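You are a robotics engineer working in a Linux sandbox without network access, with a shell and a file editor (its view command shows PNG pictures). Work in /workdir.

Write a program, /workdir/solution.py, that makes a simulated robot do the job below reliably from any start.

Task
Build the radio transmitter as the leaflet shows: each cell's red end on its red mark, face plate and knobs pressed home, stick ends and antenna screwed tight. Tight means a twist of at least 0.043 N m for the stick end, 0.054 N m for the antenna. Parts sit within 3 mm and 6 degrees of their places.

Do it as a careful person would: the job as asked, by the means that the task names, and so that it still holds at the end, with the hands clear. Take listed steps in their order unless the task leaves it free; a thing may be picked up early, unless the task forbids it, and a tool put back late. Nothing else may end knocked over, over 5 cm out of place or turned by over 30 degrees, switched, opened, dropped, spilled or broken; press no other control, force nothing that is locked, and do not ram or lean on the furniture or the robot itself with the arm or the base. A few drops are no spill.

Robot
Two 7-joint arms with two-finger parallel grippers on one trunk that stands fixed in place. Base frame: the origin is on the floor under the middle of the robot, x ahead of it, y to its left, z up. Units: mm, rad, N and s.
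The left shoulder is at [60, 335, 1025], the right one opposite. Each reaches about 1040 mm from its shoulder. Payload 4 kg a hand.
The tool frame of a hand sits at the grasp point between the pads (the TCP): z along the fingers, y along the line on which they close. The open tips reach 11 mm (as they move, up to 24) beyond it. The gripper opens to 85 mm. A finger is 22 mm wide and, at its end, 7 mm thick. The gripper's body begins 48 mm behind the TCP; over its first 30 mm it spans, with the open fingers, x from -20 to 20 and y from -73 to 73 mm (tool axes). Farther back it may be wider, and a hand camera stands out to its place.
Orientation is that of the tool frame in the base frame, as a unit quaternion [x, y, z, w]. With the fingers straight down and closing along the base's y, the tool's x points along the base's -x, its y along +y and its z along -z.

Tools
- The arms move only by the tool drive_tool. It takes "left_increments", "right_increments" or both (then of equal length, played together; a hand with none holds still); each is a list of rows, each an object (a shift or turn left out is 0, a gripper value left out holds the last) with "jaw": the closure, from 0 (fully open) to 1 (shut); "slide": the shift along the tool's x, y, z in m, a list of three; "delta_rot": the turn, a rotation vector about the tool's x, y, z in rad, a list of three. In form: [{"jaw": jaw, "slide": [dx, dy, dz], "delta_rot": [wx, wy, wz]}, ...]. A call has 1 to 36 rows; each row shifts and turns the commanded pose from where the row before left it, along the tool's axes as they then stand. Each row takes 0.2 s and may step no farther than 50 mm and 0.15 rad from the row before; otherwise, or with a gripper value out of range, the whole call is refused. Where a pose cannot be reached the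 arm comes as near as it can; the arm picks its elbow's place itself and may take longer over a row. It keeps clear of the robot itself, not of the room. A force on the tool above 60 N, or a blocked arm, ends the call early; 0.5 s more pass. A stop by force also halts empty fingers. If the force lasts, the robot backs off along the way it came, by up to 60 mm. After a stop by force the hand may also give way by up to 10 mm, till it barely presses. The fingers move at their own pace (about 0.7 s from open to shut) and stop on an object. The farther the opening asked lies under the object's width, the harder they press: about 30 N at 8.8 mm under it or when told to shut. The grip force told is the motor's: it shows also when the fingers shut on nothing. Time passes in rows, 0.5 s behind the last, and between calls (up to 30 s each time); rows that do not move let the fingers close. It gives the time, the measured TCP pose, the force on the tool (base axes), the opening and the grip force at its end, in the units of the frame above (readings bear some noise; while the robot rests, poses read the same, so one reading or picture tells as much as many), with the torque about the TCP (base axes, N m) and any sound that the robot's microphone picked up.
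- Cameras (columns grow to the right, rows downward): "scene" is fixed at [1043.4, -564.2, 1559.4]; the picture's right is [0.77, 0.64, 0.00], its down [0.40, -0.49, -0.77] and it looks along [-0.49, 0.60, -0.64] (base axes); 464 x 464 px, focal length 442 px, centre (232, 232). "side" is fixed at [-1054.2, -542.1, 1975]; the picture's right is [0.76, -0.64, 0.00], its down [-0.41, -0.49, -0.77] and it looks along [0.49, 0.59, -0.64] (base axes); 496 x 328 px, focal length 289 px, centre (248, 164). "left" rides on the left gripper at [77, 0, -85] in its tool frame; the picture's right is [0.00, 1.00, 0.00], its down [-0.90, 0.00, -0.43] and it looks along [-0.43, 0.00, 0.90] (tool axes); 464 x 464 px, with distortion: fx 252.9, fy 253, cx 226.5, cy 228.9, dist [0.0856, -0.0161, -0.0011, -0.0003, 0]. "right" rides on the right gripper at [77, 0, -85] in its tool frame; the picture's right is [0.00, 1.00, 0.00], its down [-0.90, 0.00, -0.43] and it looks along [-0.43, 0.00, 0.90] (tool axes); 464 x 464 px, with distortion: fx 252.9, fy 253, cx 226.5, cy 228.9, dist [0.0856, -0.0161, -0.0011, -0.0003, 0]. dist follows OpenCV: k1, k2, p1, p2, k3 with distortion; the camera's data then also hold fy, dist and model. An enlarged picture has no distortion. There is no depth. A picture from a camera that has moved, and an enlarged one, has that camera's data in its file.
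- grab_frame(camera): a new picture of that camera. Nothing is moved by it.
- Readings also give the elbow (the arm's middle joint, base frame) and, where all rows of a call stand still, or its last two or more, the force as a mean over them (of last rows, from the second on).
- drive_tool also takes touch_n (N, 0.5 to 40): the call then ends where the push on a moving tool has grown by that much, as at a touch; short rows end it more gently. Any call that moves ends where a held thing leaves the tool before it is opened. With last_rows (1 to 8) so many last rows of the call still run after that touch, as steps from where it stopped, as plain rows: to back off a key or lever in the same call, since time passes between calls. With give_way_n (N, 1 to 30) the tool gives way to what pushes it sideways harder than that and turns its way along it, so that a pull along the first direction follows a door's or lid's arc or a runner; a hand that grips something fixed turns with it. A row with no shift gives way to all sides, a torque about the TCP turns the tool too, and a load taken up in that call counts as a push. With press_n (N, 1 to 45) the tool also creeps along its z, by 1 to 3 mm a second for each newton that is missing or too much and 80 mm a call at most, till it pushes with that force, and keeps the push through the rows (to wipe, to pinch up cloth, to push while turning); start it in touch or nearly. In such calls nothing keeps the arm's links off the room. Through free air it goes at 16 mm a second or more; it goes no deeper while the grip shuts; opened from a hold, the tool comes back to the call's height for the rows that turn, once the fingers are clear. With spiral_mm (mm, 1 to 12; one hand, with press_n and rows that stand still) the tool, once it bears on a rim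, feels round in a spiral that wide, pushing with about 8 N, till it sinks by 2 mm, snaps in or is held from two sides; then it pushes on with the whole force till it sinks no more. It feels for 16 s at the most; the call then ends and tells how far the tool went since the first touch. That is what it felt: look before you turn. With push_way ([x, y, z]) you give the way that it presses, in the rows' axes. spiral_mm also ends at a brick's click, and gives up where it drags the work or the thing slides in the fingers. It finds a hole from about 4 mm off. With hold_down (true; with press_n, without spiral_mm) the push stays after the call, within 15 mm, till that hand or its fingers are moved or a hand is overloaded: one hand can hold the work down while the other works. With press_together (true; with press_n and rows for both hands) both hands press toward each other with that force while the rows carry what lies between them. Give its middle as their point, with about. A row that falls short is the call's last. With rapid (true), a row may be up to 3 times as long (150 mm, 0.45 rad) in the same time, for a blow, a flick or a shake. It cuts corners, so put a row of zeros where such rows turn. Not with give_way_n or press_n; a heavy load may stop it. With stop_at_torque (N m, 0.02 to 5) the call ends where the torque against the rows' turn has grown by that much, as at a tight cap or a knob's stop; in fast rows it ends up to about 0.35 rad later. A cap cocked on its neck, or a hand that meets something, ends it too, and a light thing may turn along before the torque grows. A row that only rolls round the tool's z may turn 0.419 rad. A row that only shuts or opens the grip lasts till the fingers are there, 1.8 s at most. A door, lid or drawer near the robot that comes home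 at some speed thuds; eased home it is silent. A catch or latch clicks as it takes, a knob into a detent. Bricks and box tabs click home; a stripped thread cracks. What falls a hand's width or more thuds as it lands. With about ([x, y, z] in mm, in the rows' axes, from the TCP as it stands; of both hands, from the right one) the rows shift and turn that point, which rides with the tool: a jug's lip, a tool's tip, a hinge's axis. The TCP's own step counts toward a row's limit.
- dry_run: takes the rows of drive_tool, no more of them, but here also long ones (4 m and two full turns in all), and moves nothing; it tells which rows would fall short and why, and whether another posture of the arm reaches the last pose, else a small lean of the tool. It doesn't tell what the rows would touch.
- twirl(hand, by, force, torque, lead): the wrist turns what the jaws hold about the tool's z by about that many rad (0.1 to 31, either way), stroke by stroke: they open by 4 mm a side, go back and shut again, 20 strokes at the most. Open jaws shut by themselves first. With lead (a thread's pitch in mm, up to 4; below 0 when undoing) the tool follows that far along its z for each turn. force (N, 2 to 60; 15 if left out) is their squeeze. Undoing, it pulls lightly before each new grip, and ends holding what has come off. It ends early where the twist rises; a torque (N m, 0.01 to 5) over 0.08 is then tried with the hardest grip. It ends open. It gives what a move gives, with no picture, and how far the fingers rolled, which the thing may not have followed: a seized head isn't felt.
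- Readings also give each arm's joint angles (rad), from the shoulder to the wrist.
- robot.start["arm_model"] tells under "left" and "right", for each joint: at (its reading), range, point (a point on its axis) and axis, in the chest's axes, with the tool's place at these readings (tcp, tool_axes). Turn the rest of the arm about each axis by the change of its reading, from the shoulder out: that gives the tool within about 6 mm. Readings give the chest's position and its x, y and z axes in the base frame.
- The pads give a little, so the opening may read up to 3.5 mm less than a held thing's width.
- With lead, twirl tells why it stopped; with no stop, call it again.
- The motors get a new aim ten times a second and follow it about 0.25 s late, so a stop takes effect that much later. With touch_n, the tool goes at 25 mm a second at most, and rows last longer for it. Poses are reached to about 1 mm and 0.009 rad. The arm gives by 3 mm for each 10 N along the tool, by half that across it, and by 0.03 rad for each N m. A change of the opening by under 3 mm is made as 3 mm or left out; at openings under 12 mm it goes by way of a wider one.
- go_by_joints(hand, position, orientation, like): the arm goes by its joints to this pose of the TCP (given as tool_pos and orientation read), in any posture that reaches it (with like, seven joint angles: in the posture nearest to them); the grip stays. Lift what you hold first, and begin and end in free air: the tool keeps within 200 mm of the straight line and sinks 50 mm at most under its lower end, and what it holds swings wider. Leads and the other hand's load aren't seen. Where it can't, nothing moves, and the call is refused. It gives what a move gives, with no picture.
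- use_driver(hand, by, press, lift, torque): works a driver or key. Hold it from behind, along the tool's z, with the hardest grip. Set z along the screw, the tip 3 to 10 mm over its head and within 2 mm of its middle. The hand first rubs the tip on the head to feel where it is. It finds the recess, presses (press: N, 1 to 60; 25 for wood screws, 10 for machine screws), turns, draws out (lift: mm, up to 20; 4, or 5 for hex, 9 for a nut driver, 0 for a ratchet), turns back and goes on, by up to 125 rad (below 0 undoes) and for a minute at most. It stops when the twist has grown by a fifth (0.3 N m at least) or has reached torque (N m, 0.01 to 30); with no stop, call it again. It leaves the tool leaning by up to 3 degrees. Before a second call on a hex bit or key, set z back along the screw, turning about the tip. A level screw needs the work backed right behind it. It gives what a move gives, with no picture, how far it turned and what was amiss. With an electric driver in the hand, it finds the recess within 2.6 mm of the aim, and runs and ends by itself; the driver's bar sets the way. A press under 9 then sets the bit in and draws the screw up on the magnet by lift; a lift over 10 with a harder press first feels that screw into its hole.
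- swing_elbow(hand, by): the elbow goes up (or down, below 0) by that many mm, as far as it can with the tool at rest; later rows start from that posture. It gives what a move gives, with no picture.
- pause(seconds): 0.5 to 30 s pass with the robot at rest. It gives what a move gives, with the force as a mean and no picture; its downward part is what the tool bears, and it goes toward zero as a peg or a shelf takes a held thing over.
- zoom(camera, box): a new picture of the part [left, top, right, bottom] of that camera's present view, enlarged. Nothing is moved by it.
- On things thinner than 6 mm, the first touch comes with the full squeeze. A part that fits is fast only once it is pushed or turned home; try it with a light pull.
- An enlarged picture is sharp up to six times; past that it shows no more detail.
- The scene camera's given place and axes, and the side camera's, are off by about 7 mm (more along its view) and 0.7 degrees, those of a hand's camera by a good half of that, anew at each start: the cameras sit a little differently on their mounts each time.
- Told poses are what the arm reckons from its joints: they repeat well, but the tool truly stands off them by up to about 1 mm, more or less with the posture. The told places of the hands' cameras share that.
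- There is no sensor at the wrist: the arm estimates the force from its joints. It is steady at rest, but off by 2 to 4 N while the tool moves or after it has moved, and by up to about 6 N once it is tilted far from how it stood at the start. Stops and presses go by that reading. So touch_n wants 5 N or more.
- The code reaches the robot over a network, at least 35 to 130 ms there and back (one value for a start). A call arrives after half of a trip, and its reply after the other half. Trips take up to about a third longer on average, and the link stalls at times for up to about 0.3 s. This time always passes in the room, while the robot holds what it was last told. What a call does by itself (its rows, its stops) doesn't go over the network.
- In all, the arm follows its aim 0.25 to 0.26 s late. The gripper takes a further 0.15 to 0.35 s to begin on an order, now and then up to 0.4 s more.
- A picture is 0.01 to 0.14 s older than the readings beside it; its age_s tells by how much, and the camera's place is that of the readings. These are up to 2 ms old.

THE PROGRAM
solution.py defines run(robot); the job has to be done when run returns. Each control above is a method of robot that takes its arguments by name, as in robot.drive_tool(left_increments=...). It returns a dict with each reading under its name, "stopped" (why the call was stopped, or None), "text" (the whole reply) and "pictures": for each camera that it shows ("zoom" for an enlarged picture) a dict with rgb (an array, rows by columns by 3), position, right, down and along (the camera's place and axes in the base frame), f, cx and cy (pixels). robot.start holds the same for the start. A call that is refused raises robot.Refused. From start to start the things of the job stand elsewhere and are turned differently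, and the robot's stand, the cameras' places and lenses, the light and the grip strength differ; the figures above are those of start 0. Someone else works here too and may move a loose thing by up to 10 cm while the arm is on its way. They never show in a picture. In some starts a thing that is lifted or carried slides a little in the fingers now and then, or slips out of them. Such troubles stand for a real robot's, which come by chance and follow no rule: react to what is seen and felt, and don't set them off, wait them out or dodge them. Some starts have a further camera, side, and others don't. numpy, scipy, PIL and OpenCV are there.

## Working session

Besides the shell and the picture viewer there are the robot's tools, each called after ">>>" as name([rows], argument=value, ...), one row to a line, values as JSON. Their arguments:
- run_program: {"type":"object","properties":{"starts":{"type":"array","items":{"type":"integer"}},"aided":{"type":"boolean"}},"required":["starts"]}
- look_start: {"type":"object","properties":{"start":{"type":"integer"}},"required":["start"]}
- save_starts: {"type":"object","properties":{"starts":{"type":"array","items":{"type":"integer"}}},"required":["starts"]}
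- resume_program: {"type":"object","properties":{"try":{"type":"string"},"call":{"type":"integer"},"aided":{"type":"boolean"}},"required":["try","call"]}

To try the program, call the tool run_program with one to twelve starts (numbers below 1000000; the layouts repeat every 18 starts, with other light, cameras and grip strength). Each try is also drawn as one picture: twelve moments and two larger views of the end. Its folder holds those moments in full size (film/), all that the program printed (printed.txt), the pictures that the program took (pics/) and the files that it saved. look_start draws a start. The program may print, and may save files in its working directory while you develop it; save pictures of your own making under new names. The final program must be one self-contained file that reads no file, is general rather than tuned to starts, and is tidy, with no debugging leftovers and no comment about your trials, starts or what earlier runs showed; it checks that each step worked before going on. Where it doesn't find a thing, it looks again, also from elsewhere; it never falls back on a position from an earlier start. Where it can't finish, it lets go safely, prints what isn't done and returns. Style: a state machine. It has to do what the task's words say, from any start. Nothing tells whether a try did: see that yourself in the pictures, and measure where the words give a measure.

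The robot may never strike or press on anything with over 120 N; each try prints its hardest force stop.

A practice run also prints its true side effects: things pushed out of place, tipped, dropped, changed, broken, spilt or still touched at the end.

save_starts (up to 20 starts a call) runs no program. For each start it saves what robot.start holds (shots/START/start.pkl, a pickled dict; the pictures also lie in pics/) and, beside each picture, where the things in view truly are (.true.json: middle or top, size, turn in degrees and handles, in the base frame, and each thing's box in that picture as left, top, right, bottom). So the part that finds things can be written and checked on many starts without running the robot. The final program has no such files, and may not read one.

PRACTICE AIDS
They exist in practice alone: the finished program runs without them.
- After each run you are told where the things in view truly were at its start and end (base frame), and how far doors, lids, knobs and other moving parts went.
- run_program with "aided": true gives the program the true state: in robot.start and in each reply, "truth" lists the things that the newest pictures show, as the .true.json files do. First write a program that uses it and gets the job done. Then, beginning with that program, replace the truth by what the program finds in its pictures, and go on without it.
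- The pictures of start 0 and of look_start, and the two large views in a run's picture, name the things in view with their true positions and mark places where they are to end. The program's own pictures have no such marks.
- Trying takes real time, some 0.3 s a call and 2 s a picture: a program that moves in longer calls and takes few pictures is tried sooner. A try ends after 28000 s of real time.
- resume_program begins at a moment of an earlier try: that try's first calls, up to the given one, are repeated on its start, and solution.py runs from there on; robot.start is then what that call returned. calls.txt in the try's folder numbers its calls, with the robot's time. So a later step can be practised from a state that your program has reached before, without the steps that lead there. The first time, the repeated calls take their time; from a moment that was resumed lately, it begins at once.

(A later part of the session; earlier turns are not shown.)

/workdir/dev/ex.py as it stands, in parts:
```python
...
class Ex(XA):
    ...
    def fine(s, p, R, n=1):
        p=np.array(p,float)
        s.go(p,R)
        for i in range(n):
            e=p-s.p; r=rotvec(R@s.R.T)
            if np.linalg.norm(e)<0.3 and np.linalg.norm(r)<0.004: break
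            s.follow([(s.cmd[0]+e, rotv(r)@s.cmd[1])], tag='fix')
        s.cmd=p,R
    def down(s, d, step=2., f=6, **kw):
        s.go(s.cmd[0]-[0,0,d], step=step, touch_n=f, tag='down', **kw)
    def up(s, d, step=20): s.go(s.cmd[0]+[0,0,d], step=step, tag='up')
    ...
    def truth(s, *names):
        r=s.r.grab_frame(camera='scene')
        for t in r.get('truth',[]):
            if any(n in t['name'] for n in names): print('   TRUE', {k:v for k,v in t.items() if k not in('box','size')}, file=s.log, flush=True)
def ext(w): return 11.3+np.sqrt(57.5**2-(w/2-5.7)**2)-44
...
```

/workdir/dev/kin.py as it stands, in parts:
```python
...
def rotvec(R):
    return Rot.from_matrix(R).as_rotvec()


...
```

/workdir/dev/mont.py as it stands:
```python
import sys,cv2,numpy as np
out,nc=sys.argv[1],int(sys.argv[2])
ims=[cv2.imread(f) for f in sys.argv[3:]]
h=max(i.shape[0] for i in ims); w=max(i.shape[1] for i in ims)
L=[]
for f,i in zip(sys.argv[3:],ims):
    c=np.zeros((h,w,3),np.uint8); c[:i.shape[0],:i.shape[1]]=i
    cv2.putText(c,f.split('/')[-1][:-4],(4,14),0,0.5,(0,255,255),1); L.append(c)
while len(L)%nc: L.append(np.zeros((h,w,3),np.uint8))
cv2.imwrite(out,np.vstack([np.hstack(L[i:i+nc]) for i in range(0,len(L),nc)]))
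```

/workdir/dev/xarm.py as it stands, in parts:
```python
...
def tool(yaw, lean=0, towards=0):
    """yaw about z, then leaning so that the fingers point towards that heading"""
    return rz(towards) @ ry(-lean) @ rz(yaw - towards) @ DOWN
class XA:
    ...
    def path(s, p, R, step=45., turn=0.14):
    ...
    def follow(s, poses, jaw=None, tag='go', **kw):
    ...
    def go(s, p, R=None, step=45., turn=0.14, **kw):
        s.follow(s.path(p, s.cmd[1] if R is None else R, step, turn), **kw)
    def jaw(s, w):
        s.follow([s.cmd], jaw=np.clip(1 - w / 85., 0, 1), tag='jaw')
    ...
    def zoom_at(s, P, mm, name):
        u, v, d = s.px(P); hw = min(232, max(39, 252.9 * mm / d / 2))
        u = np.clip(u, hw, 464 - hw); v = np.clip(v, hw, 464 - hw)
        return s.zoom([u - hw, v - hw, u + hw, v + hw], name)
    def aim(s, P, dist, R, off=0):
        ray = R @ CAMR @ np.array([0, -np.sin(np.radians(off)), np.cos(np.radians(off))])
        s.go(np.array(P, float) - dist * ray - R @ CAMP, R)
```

View /workdir/v/m1.png

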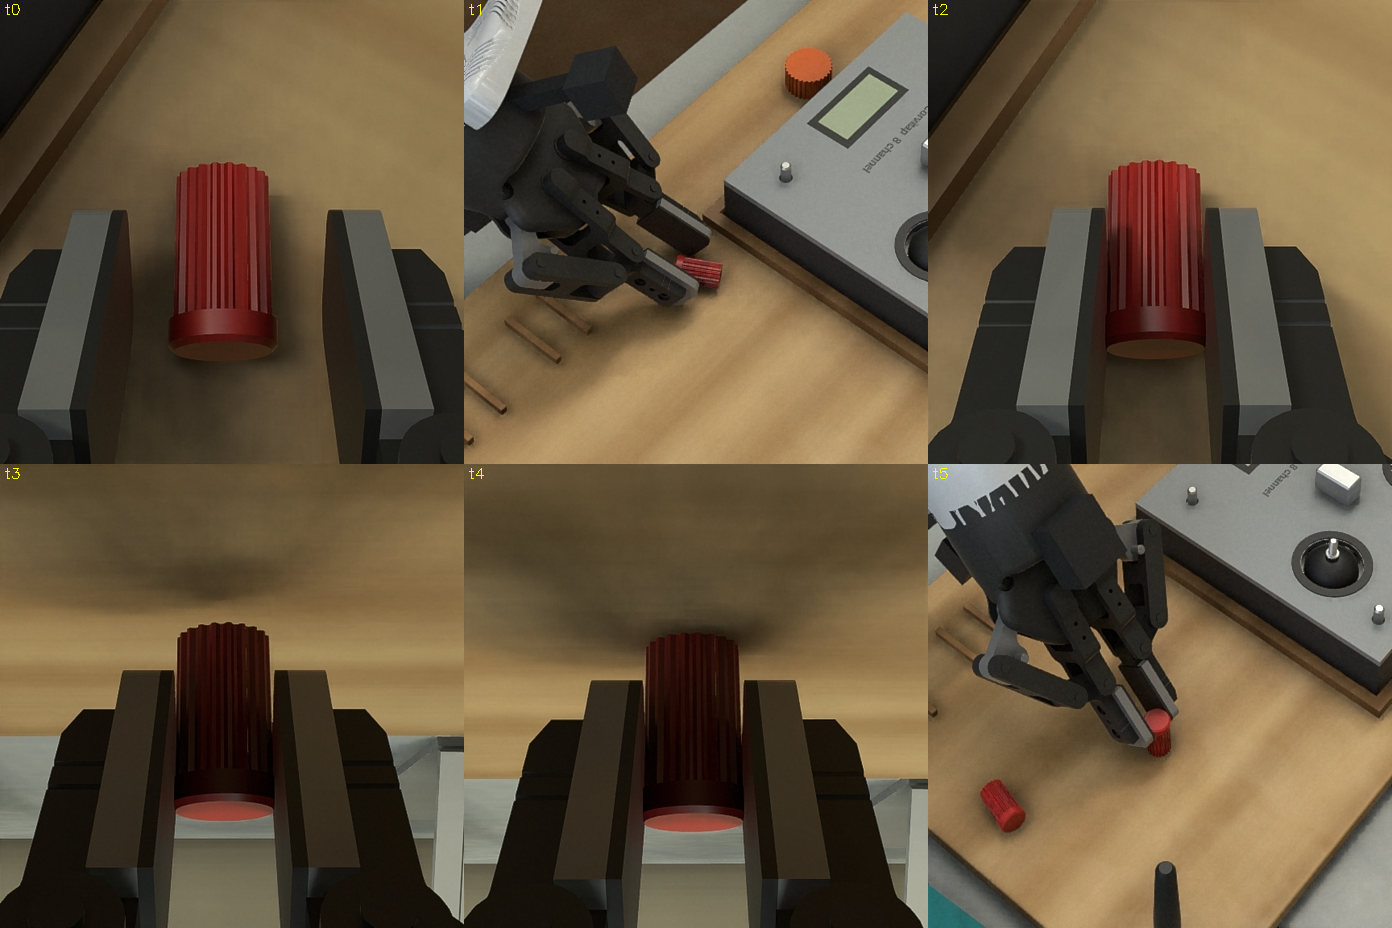

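```bash
cd /workdir; cat >> dev/ex.py <<'EOF'
def arc(A,C,deg,dz=0,step=8.,**kw):
    p0,R0=A.cmd; n=int(np.ceil(abs(deg)/step)); C=np.array([C[0],C[1],0.])
    A.follow([(C+rz(deg*t)@(p0-C)+[0,0,dz*t], rz(deg*t)@R0) for t in np.arange(1,n+1)/n],**kw)
EOF
cat > solution.py <<'EOF'
import sys; sys.path.insert(0,'/workdir/dev')
from ex import *
def run(robot):
    log=open('log.txt','w')
    L,R=Ex(robot,'left',log),Ex(robot,'right',log)
    Rg=tool(-180+60,20,60)
    def pose(P,zb,Rr):
        c=np.array([P[0],P[1],zb+18.]); return c-(ext(15)-6)*Rr[:,2]
    R.go(pose([699.7,-190.7],752,Rg)+[0,0,60],Rg); R.fine(pose([699.7,-190.7],752,Rg)+[0,0,20],Rg); R.go(pose([699.7,-190.7],752,Rg),step=10); R.jaw(0); R.zoom_at(R.p+R.R@[0,0,20],70,'u0'); R.up(100); R.truth('stick end')
    S=[715.4,-52]
    R.go(pose(S,850,Rg)); R.fine(pose(S,814,Rg),Rg); R.zoom_at(R.p+R.R@[0,0,20],70,'u1'); R.truth('stick'); R.down(16,step=1,f=5); R.truth('stick'); R.zoom_at(R.p+R.R@[0,0,20],70,'u2')
    L.aim([*S,810],300,tool(90,60,-70),12); L.zoom_at([*S,815],60,'u3')
    R.follow([R.cmd]*3,press_n=4,push_way=(R.R.T@[0,0,-1]).tolist(),tag='press'); R.cmd=R.p,R.R;  L.zoom_at([*S,815],60,'u4')
    arc(R,S,-100,press_n=4,push_way=(R.R.T@[0,0,-1]).tolist(),tag='turn'); R.truth('stick end'); L.zoom_at([*S,815],60,'u5')
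EOF
```

```text
(no output)
```

>>> resume_program(try="010_start0", call=231, aided=true)

```text
start 0: the program crashed; ended at 307 s after 3 calls; force stops 0; side effects: none; picture: runs/011_start0/film.png
truly, at the start (base frame, mm): stick gimbal middle [528.0, -151.0, 778.0], turned 56.0 degrees; stick gimbal middle [765.0, -220.0, 778.0], turned -94.0 degrees; radio module middle [705.0, -270.0, 762.0], turned -6.0 degrees; display module middle [689.0, -192.0, 765.0], turned -43.0 degrees; round cell middle [570.0, -204.0, 761.0], turned 0.0 degrees; round cell middle [570.0, -266.0, 761.0], turned -180.0 degrees; stick end middle [609.0, -127.0, 759.0], turned 28.0 degrees; stick end middle [660.0, -277.0, 759.0], turned 163.0 degrees; trim knob middle [534.0, 237.0, 760.0], turned 114.0 degrees; trim knob middle [597.0, 191.0, 760.0], turned 18.0 degrees; face plate middle [710.0, 200.0, 774.0], turned -90.0 degrees; menu knob middle [565.0, 22.0, 760.0], turned 162.0 degrees; antenna middle [780.0, -277.0, 796.0], turned -90.0 degrees; folded teal t-shirt middle [638.0, -435.0, 771.0], turned -89.0 degrees; folded teal t-shirt middle [647.0, -442.0, 750.0], turned -91.0 degrees; gear grease jar middle [590.0, 370.0, 769.0], turned -90.0 degrees
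truly, at the end (base frame, mm): stick gimbal middle [715.0, 41.0, 782.0], turned 90.0 degrees; stick gimbal middle [715.0, -52.0, 782.0], turned -90.0 degrees; stick end middle [700.0, -191.0, 764.0], turned 148.0 degrees; stick end middle [661.0, -273.0, 759.0], turned 80.0 degrees; trim knob middle [534.0, 237.0, 760.0], turned 114.0 degrees; trim knob middle [597.0, 191.0, 760.0], turned 18.0 degrees; face plate middle [686.0, -5.0, 795.0], turned -90.0 degrees; menu knob middle [565.0, 22.0, 760.0], turned 162.0 degrees; antenna middle [780.0, -277.0, 796.0], turned -90.0 degrees; transmitter case middle [686.0, -5.0, 775.0], turned -90.0 degrees; transmitter building board middle [665.0, -5.0, 752.0], turned -90.0 degrees; gear grease jar middle [590.0, 370.0, 769.0], turned -90.0 degrees; folded teal t-shirt middle [638.0, -435.0, 771.0], turned -89.0 degrees; folded teal t-shirt middle [647.0, -442.0, 750.0], turned -91.0 degrees; canopy polish bottle middle [665.0, 370.0, 789.0], turned -90.0 degrees; red towel middle [680.0, 537.0, 763.0], its own corners [[632.0, 520.0, 745.0], [622.0, 455.0, 746.0], [742.0, 552.0, 745.0], [727.0, 639.0, 752.0]], 21% lying open
Traceback (most recent call last):
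  File "solution.py", line 9, in run
    R.go(pose([699.7,-190.7],752,Rg)+[0,0,60],Rg); R.fine(pose([699.7,-190.7],752,Rg)+[0,0,20],Rg); R.go(pose([699.7,-190.7],752,Rg),step=10); R.jaw(0); R.zoom_at(R.p+R.R@[0,0,20],70,'u0'); R.up(100); R.truth('stick end')
                                                   ~~~~~~^^^^^^^^^^^^^^^^^^^^^^^^^^^^^^^^^^^^^^^^^
  File "/workdir/dev/ex.py", line 14, in fine
    s.follow([(s.cmd[0]+e, rotv(r)@s.cmd[1])], tag='fix')
    ~~~~~~~~^^^^^^^^^^^^^^^^^^^^^^^^^^^^^^^^^^^^^^^^^^^^^
  File "/workdir/dev/xarm.py", line 45, in follow
    s.take(s.r.drive_tool(**{s.h + '_increments': rows[i:i + 36]}, **kw))
           ~~~~~~~~~~~~~~^^^^^^^^^^^^^^^^^^^^^^^^^^^^^^^^^^^^^^^^^^^^^^^
Refused: row 1 steps farther than a row can; nothing moved
```

```bash
cd /workdir/runs/011_start0; grep -v " up \|661.0" log.txt | cut -c1-330; tail -1 calls.txt; python3 ../../dev/mont.py ../../v/m1.png 3 u?.png
```

```text
r go t 306.1 [ 692.7 -193.1  847.6] e [-3.8  3.2 -0. ] [ 10.4   9.  -58. ] F [0.  0.6 0.4] M [-0.07 -0.1  -0.08] w 25.5 0.0 
     ['right hand out of reach, approached as far as the arm can: row 26 (row 26: joint 5, 7 at its end (1 is at the shoulder); short by 2.0 mm and 0.07 rad)']
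r go t 306.9 [ 692.7 -192.7  847.5] e [-3.8  3.6 39.9] [ 10.4   9.2 -58.1] F [0.  0.3 0.1] M [-0.05 -0.11 -0.09] w 25.5 0.1 
     ['right hand out of reach, approached as far as the arm can: row 1 (row 1: joint 5, 7 at its end (1 is at the shoulder); short by 5.0 mm and 0.122 rad)']
233 306.9 s drive_tool[ WARN:0@0.008] global loadsave.cpp:275 findDecoder imread_('u?.png'): can't open/read file: check file path/integrity
Traceback (most recent call last):
  File "/workdir/runs/011_start0/../../dev/mont.py", line 4, in <module>
    h=max(i.shape[0] for i in ims); w=max(i.shape[1] for i in ims)
  File "/workdir/runs/011_start0/../../dev/mont.py", line 4, in <genexpr>
    h=max(i.shape[0] for i in ims); w=max(i.shape[1] for i in ims)
          ^^^^^^^
AttributeError: 'NoneType' object has no attribute 'shape'
```

View /workdir/v/m1.png

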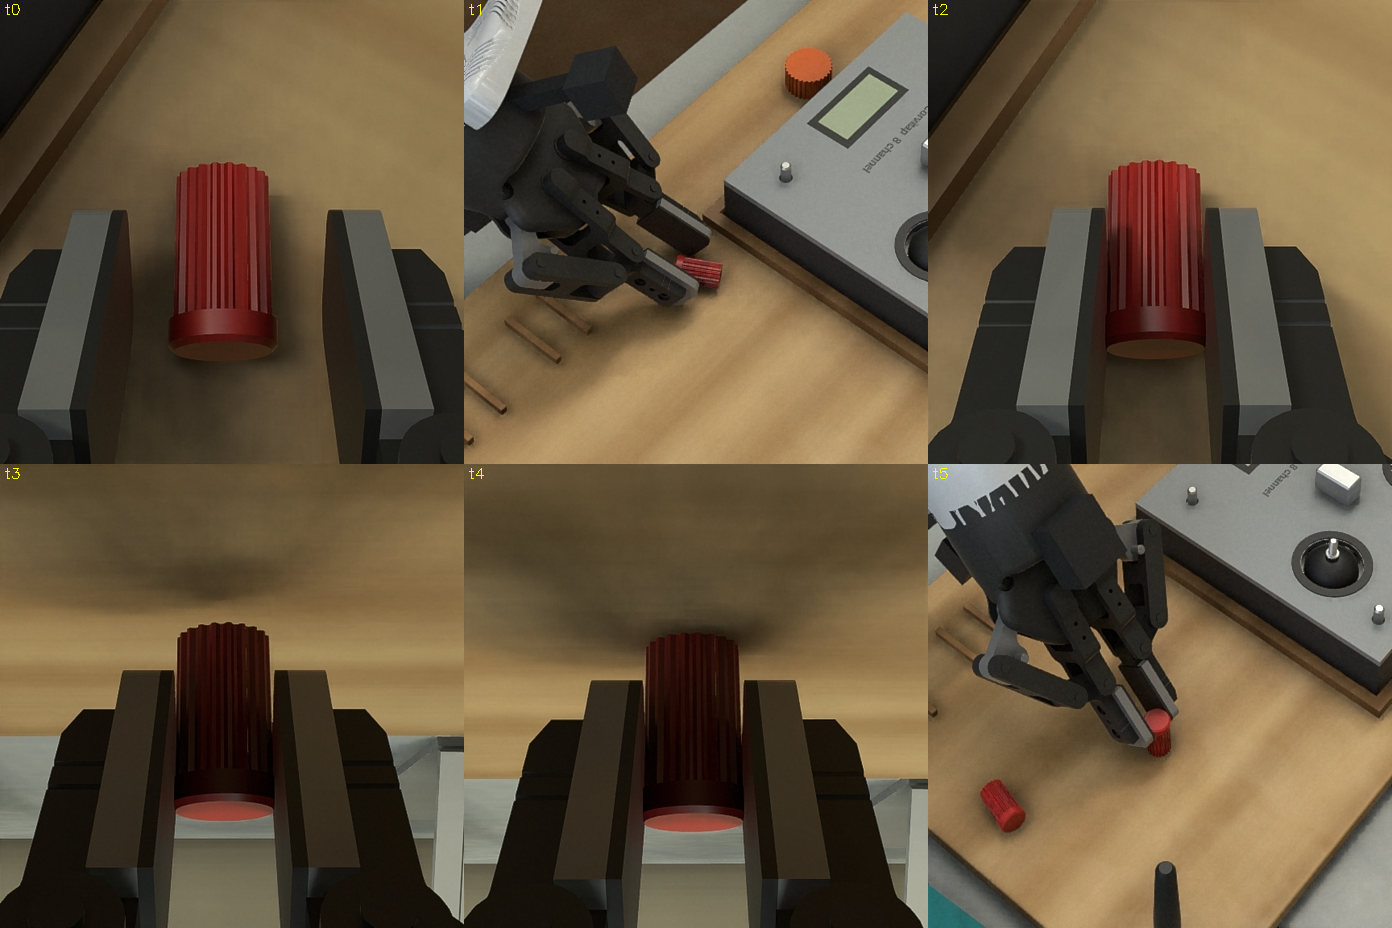

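```bash
cd /workdir; python3 -c "
import pickle;s=pickle.load(open('shots/0/start.pkl','rb'));print(s['arm_model']['right']['range'])"; sed -i 's/^    R.go(pose(\[699.7,-190.7\],752,Rg)+\[0,0,60\],Rg); /    R.up(80); print(R.q,file=log); R.jump(pose([699.7,-190.7],752,Rg)+[0,0,140],Rg); /' solution.py; grep -n jump solution.py | cut -c1-150
```

```text
[[-3.05433, 3.05433], [-2.19911, 2.19911], [-3.05433, 3.05433], [0.03491, 2.53073], [-3.05433, 3.05433], [-2.04204, 2.04204], [-3.05433, 3.05433]]
9:    R.up(80); print(R.q,file=log); R.jump(pose([699.7,-190.7],752,Rg)+[0,0,140],Rg); R.fine(pose([699.7,-190.7],752,Rg)+[0,0,20],Rg); R.go(pose([699
```

>>> resume_program(try="010_start0", call=231, aided=true)

```text
start 0: the program ran to its end; ended at 327 s after 24 calls; force stops 0; side effects: tx end0 is still touched; picture: runs/012_start0/film.png
truly, at the start (base frame, mm): stick gimbal middle [528.0, -151.0, 778.0], turned 56.0 degrees; stick gimbal middle [765.0, -220.0, 778.0], turned -94.0 degrees; radio module middle [705.0, -270.0, 762.0], turned -6.0 degrees; display module middle [689.0, -192.0, 765.0], turned -43.0 degrees; round cell middle [570.0, -204.0, 761.0], turned 0.0 degrees; round cell middle [570.0, -266.0, 761.0], turned -180.0 degrees; stick end middle [609.0, -127.0, 759.0], turned 28.0 degrees; stick end middle [660.0, -277.0, 759.0], turned 163.0 degrees; trim knob middle [534.0, 237.0, 760.0], turned 114.0 degrees; trim knob middle [597.0, 191.0, 760.0], turned 18.0 degrees; face plate middle [710.0, 200.0, 774.0], turned -90.0 degrees; menu knob middle [565.0, 22.0, 760.0], turned 162.0 degrees; antenna middle [780.0, -277.0, 796.0], turned -90.0 degrees; folded teal t-shirt middle [638.0, -435.0, 771.0], turned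 -89.0 degrees; folded teal t-shirt middle [647.0, -442.0, 750.0], turned -91.0 degrees; gear grease jar middle [590.0, 370.0, 769.0], turned -90.0 degrees
truly, at the end (base frame, mm): stick gimbal middle [715.0, 41.0, 782.0], turned 90.0 degrees; stick gimbal middle [716.0, -53.0, 783.0], turned -90.0 degrees; stick end middle [716.0, -53.0, 815.0], turned 48.0 degrees; stick end middle [661.0, -273.0, 759.0], turned 80.0 degrees; trim knob middle [534.0, 237.0, 760.0], turned 114.0 degrees; face plate middle [686.0, -5.0, 795.0], turned -90.0 degrees; menu knob middle [565.0, 22.0, 760.0], turned 162.0 degrees; antenna middle [780.0, -277.0, 796.0], turned -90.0 degrees; transmitter case middle [686.0, -5.0, 775.0], turned -90.0 degrees; transmitter building board middle [665.0, -5.0, 752.0], turned -90.0 degrees; canopy polish bottle middle [665.0, 370.0, 789.0], turned -90.0 degrees; transmitter leaflet middle [971.0, 82.0, 873.0], turned -93.0 degrees; gear grease jar middle [590.0, 370.0, 769.0], turned -90.0 degrees; bearing oil bottle middle [740.0, 370.0, 780.0], turned -90.0 degrees; folded teal t-shirt middle [638.0, -435.0, 771.0], turned -89.0 degrees; folded teal t-shirt middle [647.0, -442.0, 750.0], turned -91.0 degrees
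```

```bash
cd /workdir/runs/012_start0; grep -v " up \|661.0" log.txt | cut -c1-330; tail -1 calls.txt; python3 ../../dev/mont.py ../../v/m1.png 3 u?.png
```

```text
[0.45 0.56 0.19 1.8  0.72 0.16 2.14]
r jump t 304.7 [ 696.6 -196.7  927.3] e [ 0.1 -0.4 -0.3] [-0.  -0.1 -0.1] F [-0.1  1.5 -1.6] M [-0.11 -0.18 -0.11] w 25.5 0.3 
r go t 306.0 [ 696.2 -196.3  807.5] e [-0.3 -0.  -0.1] [-0.  -0.1 -0.1] F [0.4 0.4 0.2] M [ 0.01 -0.09 -0.05] w 25.5 0.2 
r fix t 306.8 [ 696.2 -196.1  807.8] e [-0.6  0.1  0. ] [-0.1 -0.2 -0.1] F [0.4 0.4 0.3] M [ 0.   -0.09 -0.05] w 25.5 0.1 
r go t 307.8 [ 696.9 -196.2  788. ] e [0.4 0.1 0.4] [-0.  -0.1 -0.1] F [ 0.  -0.1 -0.8] M [0.1  0.08 0.15] w 25.5 0.0 
r jaw t 309.0 [ 696.9 -196.2  787.9] e [0.4 0.1 0.3] [-0.  -0.1 -0.1] F [-0.1 -0.1 -0.7] M [0.09 0.08 0.14] w 14.7 29.8 
   TRUE {'name': 'stick end', 'centre': [700.0, -191.0, 864.0], 'yaw': 148.0, 'tilt': 1, 'foot_top_z': [852.0, 877.0]}
r go t 312.3 [712.8 -57.4 886. ] e [0.6 0.2 0.4] [0.1 0.1 0.1] F [-1.2  1.  -0.5] M [-0.13 -0.24 -0.1 ] w 14.7 29.7 
r go t 313.2 [712.  -58.  849.4] e [-0.2 -0.4 -0.2] [ 0.1  0.1 -0. ] F [-0.8  1.4 -0.8] M [-0.2  -0.17 -0.07] w 14.7 29.7 
r fix t 314.0 [712.5 -58.2 850. ] e [ 0.1 -1.1  0.1] [0.2 0.2 0.1] F [-0.7  1.5  0.2] M [-0.27 -0.17 -0.08] w 14.7 29.7 
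   TRUE {'name': 'stick gimbal', 'centre': [715.0, 41.0, 782.0], 'yaw': 90.0, 'tilt': 0, 'foot_top_z': [756.0, 809.0]}
   TRUE {'name': 'stick gimbal', 'centre': [715.0, -52.0, 782.0], 'yaw': -90.0, 'tilt': 0, 'foot_top_z': [756.0, 809.0]}
   TRUE {'name': 'stick end', 'centre': [716.0, -53.0, 827.0], 'yaw': 148.0, 'tilt': 0, 'foot_top_z': [814.0, 839.0]}
r down t 318.0 [712.8 -56.9 838.5] e [0.6 0.7 4.9] [ 0.2  0.2 -0. ] F [-2.  -0.6  3.4] M [ 0.01 -0.11  0.05] w 14.7 29.9 
   TRUE {'name': 'stick gimbal', 'centre': [715.0, 41.0, 782.0], 'yaw': 90.0, 'tilt': 0, 'foot_top_z': [756.0, 809.0]}
   TRUE {'name': 'stick gimbal', 'centre': [716.0, -52.0, 782.0], 'yaw': -90.0, 'tilt': 0, 'foot_top_z': [756.0, 809.0]}
   TRUE {'name': 'stick end', 'centre': [716.0, -52.0, 815.0], 'yaw': 148.0, 'tilt': 0, 'foot_top_z': [803.0, 828.0]}
l go t 322.0 [655.4 119.9 908. ] e [ 0.1 -0.4  0.4] [0.2 0.1 0.2] F [-3.9 -0.7 -1.9] M [ 0.02 -0.34  0.42] w 22.3 0.2 
r press t 323.3 [712.9 -56.8 838.5] e [0.7 0.8 4.9] [0.3 0.1 0. ] F [-2.3 -0.6  3.5] M [ 0.01 -0.13  0.05] w 14.7 29.7 
r turn t 326.6 [710.8 -48.4 837.8] e [-0.3  0.3 -0.7] [-0.1 -0.3  0.3] F [-2.3  2.9  4.6] M [-0.18 -0.06 -0.1 ] w 14.7 29.5 
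   TRUE {'name': 'stick end', 'centre': [716.0, -53.0, 815.0], 'yaw': 48.0, 'tilt': 1, 'foot_top_z': [803.0, 828.0]}
255 326.8 s zoom
```

View /workdir/v/m1.png

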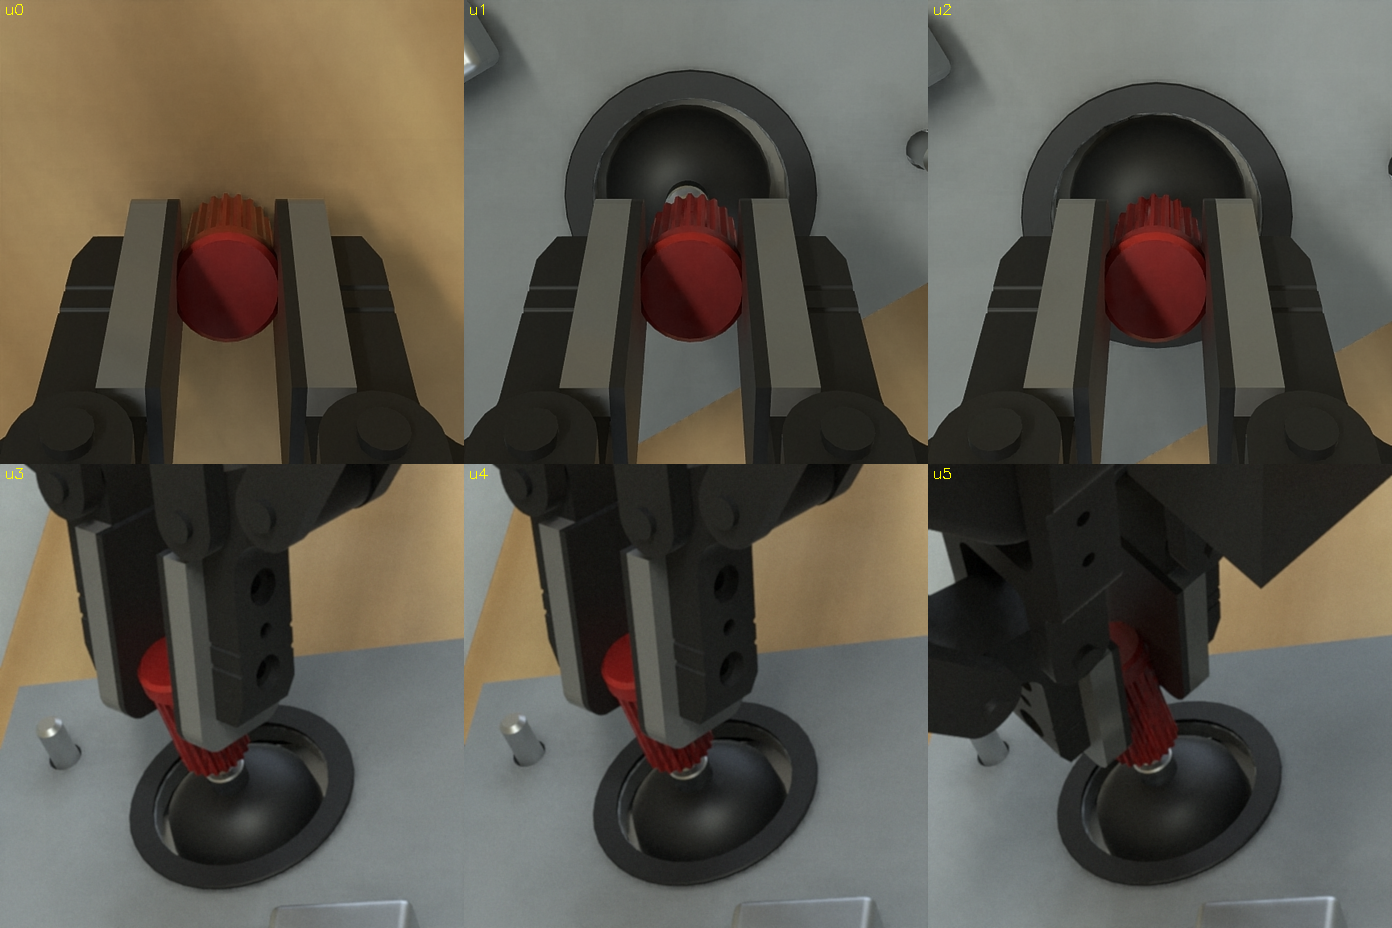

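```bash
cd /workdir; cat > solution.py <<'EOF'
import sys; sys.path.insert(0,'/workdir/dev')
from ex import *
def run(robot):
    log=open('log.txt','w')
    L,R=Ex(robot,'left',log),Ex(robot,'right',log)
    S=[715.7,-52.3]
    for i in range(14):
        R.jaw(23); arc(R,S,110 if i else 100,dz=-0.2,tag='back'); R.jaw(0)
        y=R.R
        arc(R,S,-110,stop_at_torque=0.06,tag='turn'); print('turned',np.degrees(rotvec(R.R@y.T)),file=log); R.truth('stick end'); L.zoom_at([*S,815],60,f'u{i:02}')
        if R.last['stopped']: break
EOF
```

```text
(no output)
```

>>> resume_program(try="012_start0", call=255, aided=true)

```text
start 0: the program ran to its end; ended at 372 s after 30 calls; force stops 0; side effects: tx end0 is still touched; picture: runs/013_start0/film.png
truly, at the start (base frame, mm): stick gimbal middle [528.0, -151.0, 778.0], turned 56.0 degrees; stick gimbal middle [765.0, -220.0, 778.0], turned -94.0 degrees; radio module middle [705.0, -270.0, 762.0], turned -6.0 degrees; display module middle [689.0, -192.0, 765.0], turned -43.0 degrees; round cell middle [570.0, -204.0, 761.0], turned 0.0 degrees; round cell middle [570.0, -266.0, 761.0], turned -180.0 degrees; stick end middle [609.0, -127.0, 759.0], turned 28.0 degrees; stick end middle [660.0, -277.0, 759.0], turned 163.0 degrees; trim knob middle [534.0, 237.0, 760.0], turned 114.0 degrees; trim knob middle [597.0, 191.0, 760.0], turned 18.0 degrees; face plate middle [710.0, 200.0, 774.0], turned -90.0 degrees; menu knob middle [565.0, 22.0, 760.0], turned 162.0 degrees; antenna middle [780.0, -277.0, 796.0], turned -90.0 degrees; folded teal t-shirt middle [638.0, -435.0, 771.0], turned -89.0 degrees; folded teal t-shirt middle [647.0, -442.0, 750.0], turned -91.0 degrees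; gear grease jar middle [590.0, 370.0, 769.0], turned -90.0 degrees
truly, at the end (base frame, mm): stick gimbal middle [716.0, 41.0, 782.0], turned 90.0 degrees; stick gimbal middle [716.0, -53.0, 783.0], turned -89.0 degrees; stick end middle [715.0, -53.0, 814.0], turned -43.0 degrees; stick end middle [661.0, -273.0, 759.0], turned 80.0 degrees; trim knob middle [534.0, 237.0, 760.0], turned 114.0 degrees; trim knob middle [597.0, 191.0, 760.0], turned 18.0 degrees; face plate middle [686.0, -6.0, 795.0], turned -90.0 degrees; menu knob middle [565.0, 22.0, 760.0], turned 162.0 degrees; antenna middle [780.0, -277.0, 796.0], turned -90.0 degrees; transmitter case middle [686.0, -6.0, 775.0], turned -90.0 degrees; transmitter building board middle [665.0, -5.0, 752.0], turned -90.0 degrees; canopy polish bottle middle [665.0, 370.0, 789.0], turned -90.0 degrees; transmitter leaflet middle [971.0, 82.0, 873.0], turned -93.0 degrees; gear grease jar middle [590.0, 370.0, 769.0], turned -90.0 degrees; bearing oil bottle middle [740.0, 370.0, 780.0], turned -90.0 degrees; folded teal t-shirt middle [638.0, -435.0, 771.0], turned -89.0 degrees
```

```bash
cd /workdir/runs/013_start0; grep -v " up \|661.0\| back " log.txt | cut -c1-330; tail -1 calls.txt
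```

```text
r jaw t 328.6 [710.7 -48.1 837.7] e [ 0.  -0.1  0.1] [-0.   0.1 -0.1] F [-0.6  1.6  0.6] M [-0.16 -0.11 -0.13] w 23.2 0.1 
r jaw t 333.0 [712.3 -59.6 834.7] e [-0.  -1.6 -2.7] [-0.2  0.2 -0.1] F [ 0.5  0.2 -0.6] M [0.06 0.09 0.05] w 14.5 29.5 
r turn t 336.5 [711.7 -48.2 835. ] e [ 0.2 -1.  -2.4] [-0.3  0.2 -0.1] F [-0.2  4.   0.9] M [-0.06 -0.2  -0.04] w 14.5 29.9 
turned [  -0.51   -0.53 -110.1 ]
   TRUE {'name': 'stick end', 'centre': [717.0, -56.0, 816.0], 'yaw': -62.0, 'tilt': 2, 'foot_top_z': [803.0, 829.0]}
r jaw t 337.7 [711.3 -48.5 835.3] e [-0.2 -1.3 -2.1] [-0.3  0.2 -0.1] F [-1.4  1.7  0.4] M [-0.15 -0.28 -0.11] w 23.2 0.0 
r jaw t 342.2 [711.7 -59.7 835.4] e [-0.6 -1.7 -1.8] [-0.2  0.2 -0.1] F [0.4 0.  0.4] M [-0.09  0.07  0.03] w 14.5 29.8 
r turn t 345.6 [711.2 -48.5 835.9] e [-0.3 -1.3 -1.3] [ 0.   0.1 -0.3] F [0.9 2.4 0.9] M [-0.12  0.3  -0.1 ] w 14.5 29.9 
turned [  -0.19   -0.19 -110.25]
   TRUE {'name': 'stick end', 'centre': [717.0, -56.0, 816.0], 'yaw': -172.0, 'tilt': 2, 'foot_top_z': [803.0, 829.0]}
r jaw t 347.0 [711.1 -48.7 835.4] e [-0.4 -1.5 -1.8] [-0.4  0.6 -0.3] F [0.2 1.4 0.3] M [-0.26  0.08 -0.22] w 23.2 0.1 
r jaw t 351.6 [711.1 -59.7 836.3] e [-1.2 -1.7 -0.7] [-0.1  0.1 -0.1] F [0.9 0.8 0.6] M [-0.04  0.04  0.04] w 14.7 29.9 
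r turn t 355.0 [710.8 -48.6 836.6] e [-0.7 -1.4 -0.4] [-0.4  0.2 -0.2] F [-1.5  2.2  1.2] M [-0.13 -0.05  0.  ] w 14.7 29.8 
turned [  -0.57   -0.47 -110.1 ]
   TRUE {'name': 'stick end', 'centre': [716.0, -56.0, 815.0], 'yaw': 78.0, 'tilt': 2, 'foot_top_z': [802.0, 828.0]}
r jaw t 356.4 [710.8 -48.7 836.5] e [-0.7 -1.5 -0.5] [-0.5  0.1 -0.2] F [-1.2  1.   0. ] M [-0.18  0.01  0.01] w 23.2 0.0 
r jaw t 360.9 [710.7 -59.7 836. ] e [-1.6 -1.7 -0.8] [-0.2  0.3 -0. ] F [ 0.2  0.5 -0.7] M [ 0.05 -0.26  0.06] w 14.7 30.0 
r turn t 364.3 [709.9 -48.5 836. ] e [-1.6 -1.3 -0.8] [-0.1  0.5 -0. ] F [-0.5  2.4 -0.5] M [-0.38  0.03 -0.21] w 14.7 29.6 
turned [  -0.68   -0.23 -109.96]
   TRUE {'name': 'stick end', 'centre': [716.0, -55.0, 815.0], 'yaw': -33.0, 'tilt': 2, 'foot_top_z': [802.0, 828.0]}
r jaw t 365.9 [710.1 -48.5 836.4] e [-1.4 -1.3 -0.4] [-0.2  0.4 -0.4] F [ 0.2  2.4 -0.1] M [-0.24  0.03 -0.22] w 23.2 0.1 
r jaw t 370.5 [710.7 -59.7 837. ] e [-1.6 -1.7  0.4] [-0.3  0.3 -0.2] F [-0.2  0.8 -0.1] M [-0.16 -0.12 -0.07] w 14.7 29.6 
r turn t 371.6 [709.7 -58.5 836.8] e [ -1.8 -11.3   0.2] [  0.3   0.6 100.1] F [0.6 0.2 0.7] M [-0.16  0.09  0.06] w 14.7 29.6 stopped in row 3 (right hand): the torque grew by the amount asked
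turned [ 0.03  0.17 -9.71]
   TRUE {'name': 'stick end', 'centre': [715.0, -52.0, 814.0], 'yaw': -43.0, 'tilt': 1, 'foot_top_z': [802.0, 827.0]}
285 371.8 s zoom
```

```bash
cd /workdir; cat > solution.py <<'EOF'
import sys; sys.path.insert(0,'/workdir/dev')
from ex import *
def run(robot):
    log=open('log.txt','w')
    L,R=Ex(robot,'left',log),Ex(robot,'right',log)
    S=np.array([715.5,-52.,0])
    def pose(P,zb,Rr):
        c=np.array([P[0],P[1],zb+18.]); return c-(ext(15)-6)*Rr[:,2]
    def turn(deg,**kw):
        y=R.R; arc(R,S,deg,tag='turn',**kw); print('turned',np.degrees(rotvec(R.R@y.T))[2].round(1),kw,file=log)
    Rg=tool(-180+70,20,70)
    R.jaw(23)
    for tq in (0.03,0.06,0.06,0.1):
        R.fine(pose(S,802,Rg),Rg); turn(-110,stop_at_torque=tq)
    for tq in (0.06,0.1,0.15,0.2,0.3,None,None,None):
        R.fine(pose(S,802,Rg),Rg); R.jaw(0)
        turn(-110,**({'stop_at_torque':tq} if tq else {})); R.truth('stick end'); R.jaw(23)
EOF
```

```text
(no output)
```

>>> resume_program(try="013_start0", call=285, aided=true)

```text
start 0: the program ran to its end; ended at 471 s after 61 calls; force stops 0; side effects: none; picture: runs/014_start0/film.png
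truly, at the start (base frame, mm): stick gimbal middle [528.0, -151.0, 778.0], turned 56.0 degrees; stick gimbal middle [765.0, -220.0, 778.0], turned -94.0 degrees; radio module middle [705.0, -270.0, 762.0], turned -6.0 degrees; display module middle [689.0, -192.0, 765.0], turned -43.0 degrees; round cell middle [570.0, -204.0, 761.0], turned 0.0 degrees; round cell middle [570.0, -266.0, 761.0], turned -180.0 degrees; stick end middle [609.0, -127.0, 759.0], turned 28.0 degrees; stick end middle [660.0, -277.0, 759.0], turned 163.0 degrees; trim knob middle [534.0, 237.0, 760.0], turned 114.0 degrees; trim knob middle [597.0, 191.0, 760.0], turned 18.0 degrees; face plate middle [710.0, 200.0, 774.0], turned -90.0 degrees; menu knob middle [565.0, 22.0, 760.0], turned 162.0 degrees; antenna middle [780.0, -277.0, 796.0], turned -90.0 degrees; folded teal t-shirt middle [638.0, -435.0, 771.0], turned -89.0 degrees; folded teal t-shirt middle [647.0, -442.0, 750.0], turned -91.0 degrees; gear grease jar middle [590.0, 370.0, 769.0], turned -90.0 degrees
truly, at the end (base frame, mm): stick gimbal middle [715.0, 41.0, 782.0], turned 90.0 degrees; stick gimbal middle [716.0, -53.0, 782.0], turned -91.0 degrees; stick end middle [716.0, -53.0, 813.0], turned -5.0 degrees; stick end middle [661.0, -273.0, 759.0], turned 80.0 degrees; face plate middle [686.0, -6.0, 795.0], turned -90.0 degrees; menu knob middle [565.0, 22.0, 760.0], turned 162.0 degrees; antenna middle [780.0, -277.0, 796.0], turned -90.0 degrees; transmitter case middle [686.0, -6.0, 775.0], turned -90.0 degrees; transmitter building board middle [665.0, -5.0, 752.0], turned -90.0 degrees; canopy polish bottle middle [665.0, 370.0, 789.0], turned -90.0 degrees; transmitter leaflet middle [971.0, 82.0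, 873.0], turned -93.0 degrees; gear grease jar middle [590.0, 370.0, 769.0], turned -90.0 degrees; bearing oil bottle middle [740.0, 370.0, 780.0], turned -90.0 degrees; folded teal t-shirt middle [638.0, -435.0, 771.0], turned -89.0 degrees; folded teal t-shirt middle [647.0, -442.0, 750.0], turned -91.0 degrees; red towel middle [680.0, 537.0, 763.0], its own corners [[632.0, 520.0, 745.0], [622.0, 455.0, 746.0], [742.0, 552.0, 745.0], [727.0, 639.0, 752.0]], 21% lying open
```

```bash
cd /workdir/runs/014_start0; grep -v " up \|661.0\| go \| fix \| jaw " log.txt | cut -c1-330; tail -1 calls.txt
```

```text
r turn t 376.0 [713.1 -57.7 837.3] e [ 2.5 -9.8 -0.3] [ -0.   -0.3 109.2] F [-0.3 -0.4  0.5] M [-0.01 -0.07 -0.08] w 23.2 0.0 stopped in row 2 (right hand): the torque grew by the amount asked
turned -0.8 {'stop_at_torque': 0.03}
r turn t 381.1 [709.9 -46.8 838.4] e [-0.7  1.1  0.8] [-0.2 -0.3  0.2] F [-0.9  1.5  1. ] M [-0.21 -0.03  0.08] w 23.2 0.1 
turned -109.8 {'stop_at_torque': 0.06}
r turn t 387.0 [712.8 -57.7 837.5] e [ 2.2 -9.8 -0.1] [  0.6   0.2 106.7] F [-0.2  0.1  0.5] M [-0.07 -0.09  0.1 ] w 23.2 0.1 stopped in row 2 (right hand): the torque grew by the amount asked
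turned -3.0 {'stop_at_torque': 0.06}
r turn t 392.6 [710.8 -47.1 837. ] e [ 0.2  0.8 -0.6] [-0.1 -0.1 -0. ] F [-0.6  0.9 -1.2] M [-0.07 -0.1  -0.19] w 23.2 0.1 
turned -109.8 {'stop_at_torque': 0.1}
r turn t 403.0 [710.9 -47.2 837.4] e [ 0.3  0.7 -0.2] [-0.   0.2  0.1] F [-1.2  1.   0.3] M [-0.23 -0.22  0.07] w 14.7 30.2 stopped in row 14 (right hand): the torque grew by the amount asked
turned -110.2 {'stop_at_torque': 0.06}
   TRUE {'name': 'stick end', 'centre': [716.0, -52.0, 814.0], 'yaw': -153.0, 'tilt': 0, 'foot_top_z': [802.0, 827.0]}
r turn t 411.3 [712.2 -58.  838. ] e [  1.6 -10.1   0.4] [  0.3   0.  105.5] F [ 0.1 -0.1  0.6] M [-0.06  0.   -0.02] w 14.7 29.3 stopped in row 2 (right hand): the torque grew by the amount asked
turned -4.3 {'stop_at_torque': 0.1}
   TRUE {'name': 'stick end', 'centre': [715.0, -52.0, 814.0], 'yaw': -157.0, 'tilt': 0, 'foot_top_z': [801.0, 827.0]}
r turn t 418.7 [709.9 -46.3 838.6] e [-0.7  1.6  1. ] [-0.  -0.2  0.1] F [-0.4  1.5  0.1] M [-0.36  0.   -0.1 ] w 14.7 30.2 
turned -110.1 {'stop_at_torque': 0.15}
   TRUE {'name': 'stick end', 'centre': [715.0, -51.0, 815.0], 'yaw': 93.0, 'tilt': 1, 'foot_top_z': [802.0, 827.0]}
r turn t 427.8 [712.  -57.7 838.2] e [ 1.4 -9.8  0.6] [ 0.5 -0.1 89.7] F [-0.3 -0.1  0.4] M [ 0.1   0.03 -0.13] w 14.7 29.7 stopped in row 4 (right hand): the torque grew by the amount asked
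turned -20.4 {'stop_at_torque': 0.2}
   TRUE {'name': 'stick end', 'centre': [717.0, -52.0, 814.0], 'yaw': 73.0, 'tilt': 1, 'foot_top_z': [801.0, 827.0]}
r turn t 437.4 [710.5 -47.5 838.1] e [-0.1  0.4  0.5] [ 0.1 -0.  -0.2] F [-1.4  1.2 -0.7] M [-0.17 -0.15  0.04] w 14.7 29.9 
turned -110.0 {'stop_at_torque': 0.3}
   TRUE {'name': 'stick end', 'centre': [717.0, -53.0, 816.0], 'yaw': -37.0, 'tilt': 1, 'foot_top_z': [803.0, 829.0]}
r turn t 448.3 [710.8 -47.3 837.2] e [ 0.2  0.6 -0.4] [-0.2  0.2  0.1] F [-0.4  1.  -0.8] M [-0.09 -0.06 -0.15] w 14.7 30.2 
turned -110.2 {}
   TRUE {'name': 'stick end', 'centre': [716.0, -52.0, 814.0], 'yaw': -146.0, 'tilt': 1, 'foot_top_z': [802.0, 827.0]}
r turn t 458.9 [710.  -47.3 838. ] e [-0.6  0.6  0.4] [-0.   0.4 -0. ] F [-0.1  2.7 -1.3] M [-0.05  0.14 -0.15] w 14.5 29.7 
turned -110.1 {}
   TRUE {'name': 'stick end', 'centre': [716.0, -53.0, 814.0], 'yaw': 105.0, 'tilt': 1, 'foot_top_z': [801.0, 827.0]}
r turn t 469.9 [710.5 -47.5 837.4] e [-0.1  0.4 -0.2] [-0.1 -0.   0.3] F [-0.2  1.1  0. ] M [-0.09  0.04 -0.1 ] w 14.5 30.1 
turned -110.0 {}
   TRUE {'name': 'stick end', 'centre': [716.0, -53.0, 814.0], 'yaw': -5.0, 'tilt': 0, 'foot_top_z': [801.0, 827.0]}
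346 471.2 s drive_tool
```

```bash
cd /workdir; cat > solution.py <<'EOF'
import sys; sys.path.insert(0,'/workdir/dev')
from ex import *
def run(robot):
    log=open('log.txt','w')
    L,R=Ex(robot,'left',log),Ex(robot,'right',log)
    S=np.array([715.8,-52.5,0])
    def pose(P,zb,Rr):
        c=np.array([P[0],P[1],zb+18.]); return c-(ext(15)-6)*Rr[:,2]
    def turn(deg,**kw):
        y=R.R; arc(R,S,deg,tag='turn',**kw); print('turned',np.degrees(rotvec(R.R@y.T))[2].round(1),kw,file=log)
    Rg=tool(-180+70,20,70)
    for i in range(12):
        R.fine(pose(S,801,Rg),Rg); R.jaw(0); R.zoom_at(R.p+R.R@[0,0,20],40,f'a{i:02}')
        turn(-110); R.zoom_at(R.p+R.R@[0,0,20],40,f'b{i:02}'); R.jaw(23); R.truth('stick'); L.zoom_at([*S[:2],805],50,f'u{i:02}')
EOF
```

```text
(no output)
```

>>> resume_program(try="014_start0", call=346, aided=true)

```text
start 0: the program ran to its end; ended at 606 s after 108 calls; force stops 0; side effects: none; picture: runs/015_start0/film.png
truly, at the start (base frame, mm): stick gimbal middle [528.0, -151.0, 778.0], turned 56.0 degrees; stick gimbal middle [765.0, -220.0, 778.0], turned -94.0 degrees; radio module middle [705.0, -270.0, 762.0], turned -6.0 degrees; display module middle [689.0, -192.0, 765.0], turned -43.0 degrees; round cell middle [570.0, -204.0, 761.0], turned 0.0 degrees; round cell middle [570.0, -266.0, 761.0], turned -180.0 degrees; stick end middle [609.0, -127.0, 759.0], turned 28.0 degrees; stick end middle [660.0, -277.0, 759.0], turned 163.0 degrees; trim knob middle [534.0, 237.0, 760.0], turned 114.0 degrees; trim knob middle [597.0, 191.0, 760.0], turned 18.0 degrees; face plate middle [710.0, 200.0, 774.0], turned -90.0 degrees; menu knob middle [565.0, 22.0, 760.0], turned 162.0 degrees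; antenna middle [780.0, -277.0, 796.0], turned -90.0 degrees; folded teal t-shirt middle [638.0, -435.0, 771.0], turned -89.0 degrees; folded teal t-shirt middle [647.0, -442.0, 750.0], turned -91.0 degrees; gear grease jar middle [590.0, 370.0, 769.0], turned -90.0 degrees
truly, at the end (base frame, mm): stick gimbal middle [715.0, 41.0, 782.0], turned 89.0 degrees; stick gimbal middle [715.0, -52.0, 782.0], turned -91.0 degrees; stick end middle [715.0, -52.0, 811.0], turned 147.0 degrees; stick end middle [661.0, -273.0, 759.0], turned 80.0 degrees; face plate middle [685.0, -5.0, 795.0], turned -91.0 degrees; menu knob middle [565.0, 22.0, 760.0], turned 162.0 degrees; antenna middle [780.0, -277.0, 796.0], turned -90.0 degrees; transmitter case middle [685.0, -5.0, 775.0], turned -91.0 degrees; transmitter building board middle [665.0, -5.0, 752.0], turned -90.0 degrees; canopy polish bottle middle [665.0, 370.0, 789.0], turned -90.0 degrees; transmitter leaflet middle [971.0, 82.0, 873.0], turned -93.0 degrees; gear grease jar middle [590.0, 370.0, 769.0], turned -90.0 degrees; bearing oil bottle middle [740.0, 370.0, 780.0], turned -90.0 degrees; folded teal t-shirt middle [638.0, -435.0, 771.0], turned -89.0 degrees; folded teal t-shirt middle [647.0, -442.0, 750.0], turned -91.0 degrees; red towel middle [680.0, 537.0, 763.0], its own corners [[632.0, 520.0, 745.0], [622.0, 455.0, 746.0], [742.0, 552.0, 745.0], [727.0, 639.0, 752.0]], 21% lying open
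```

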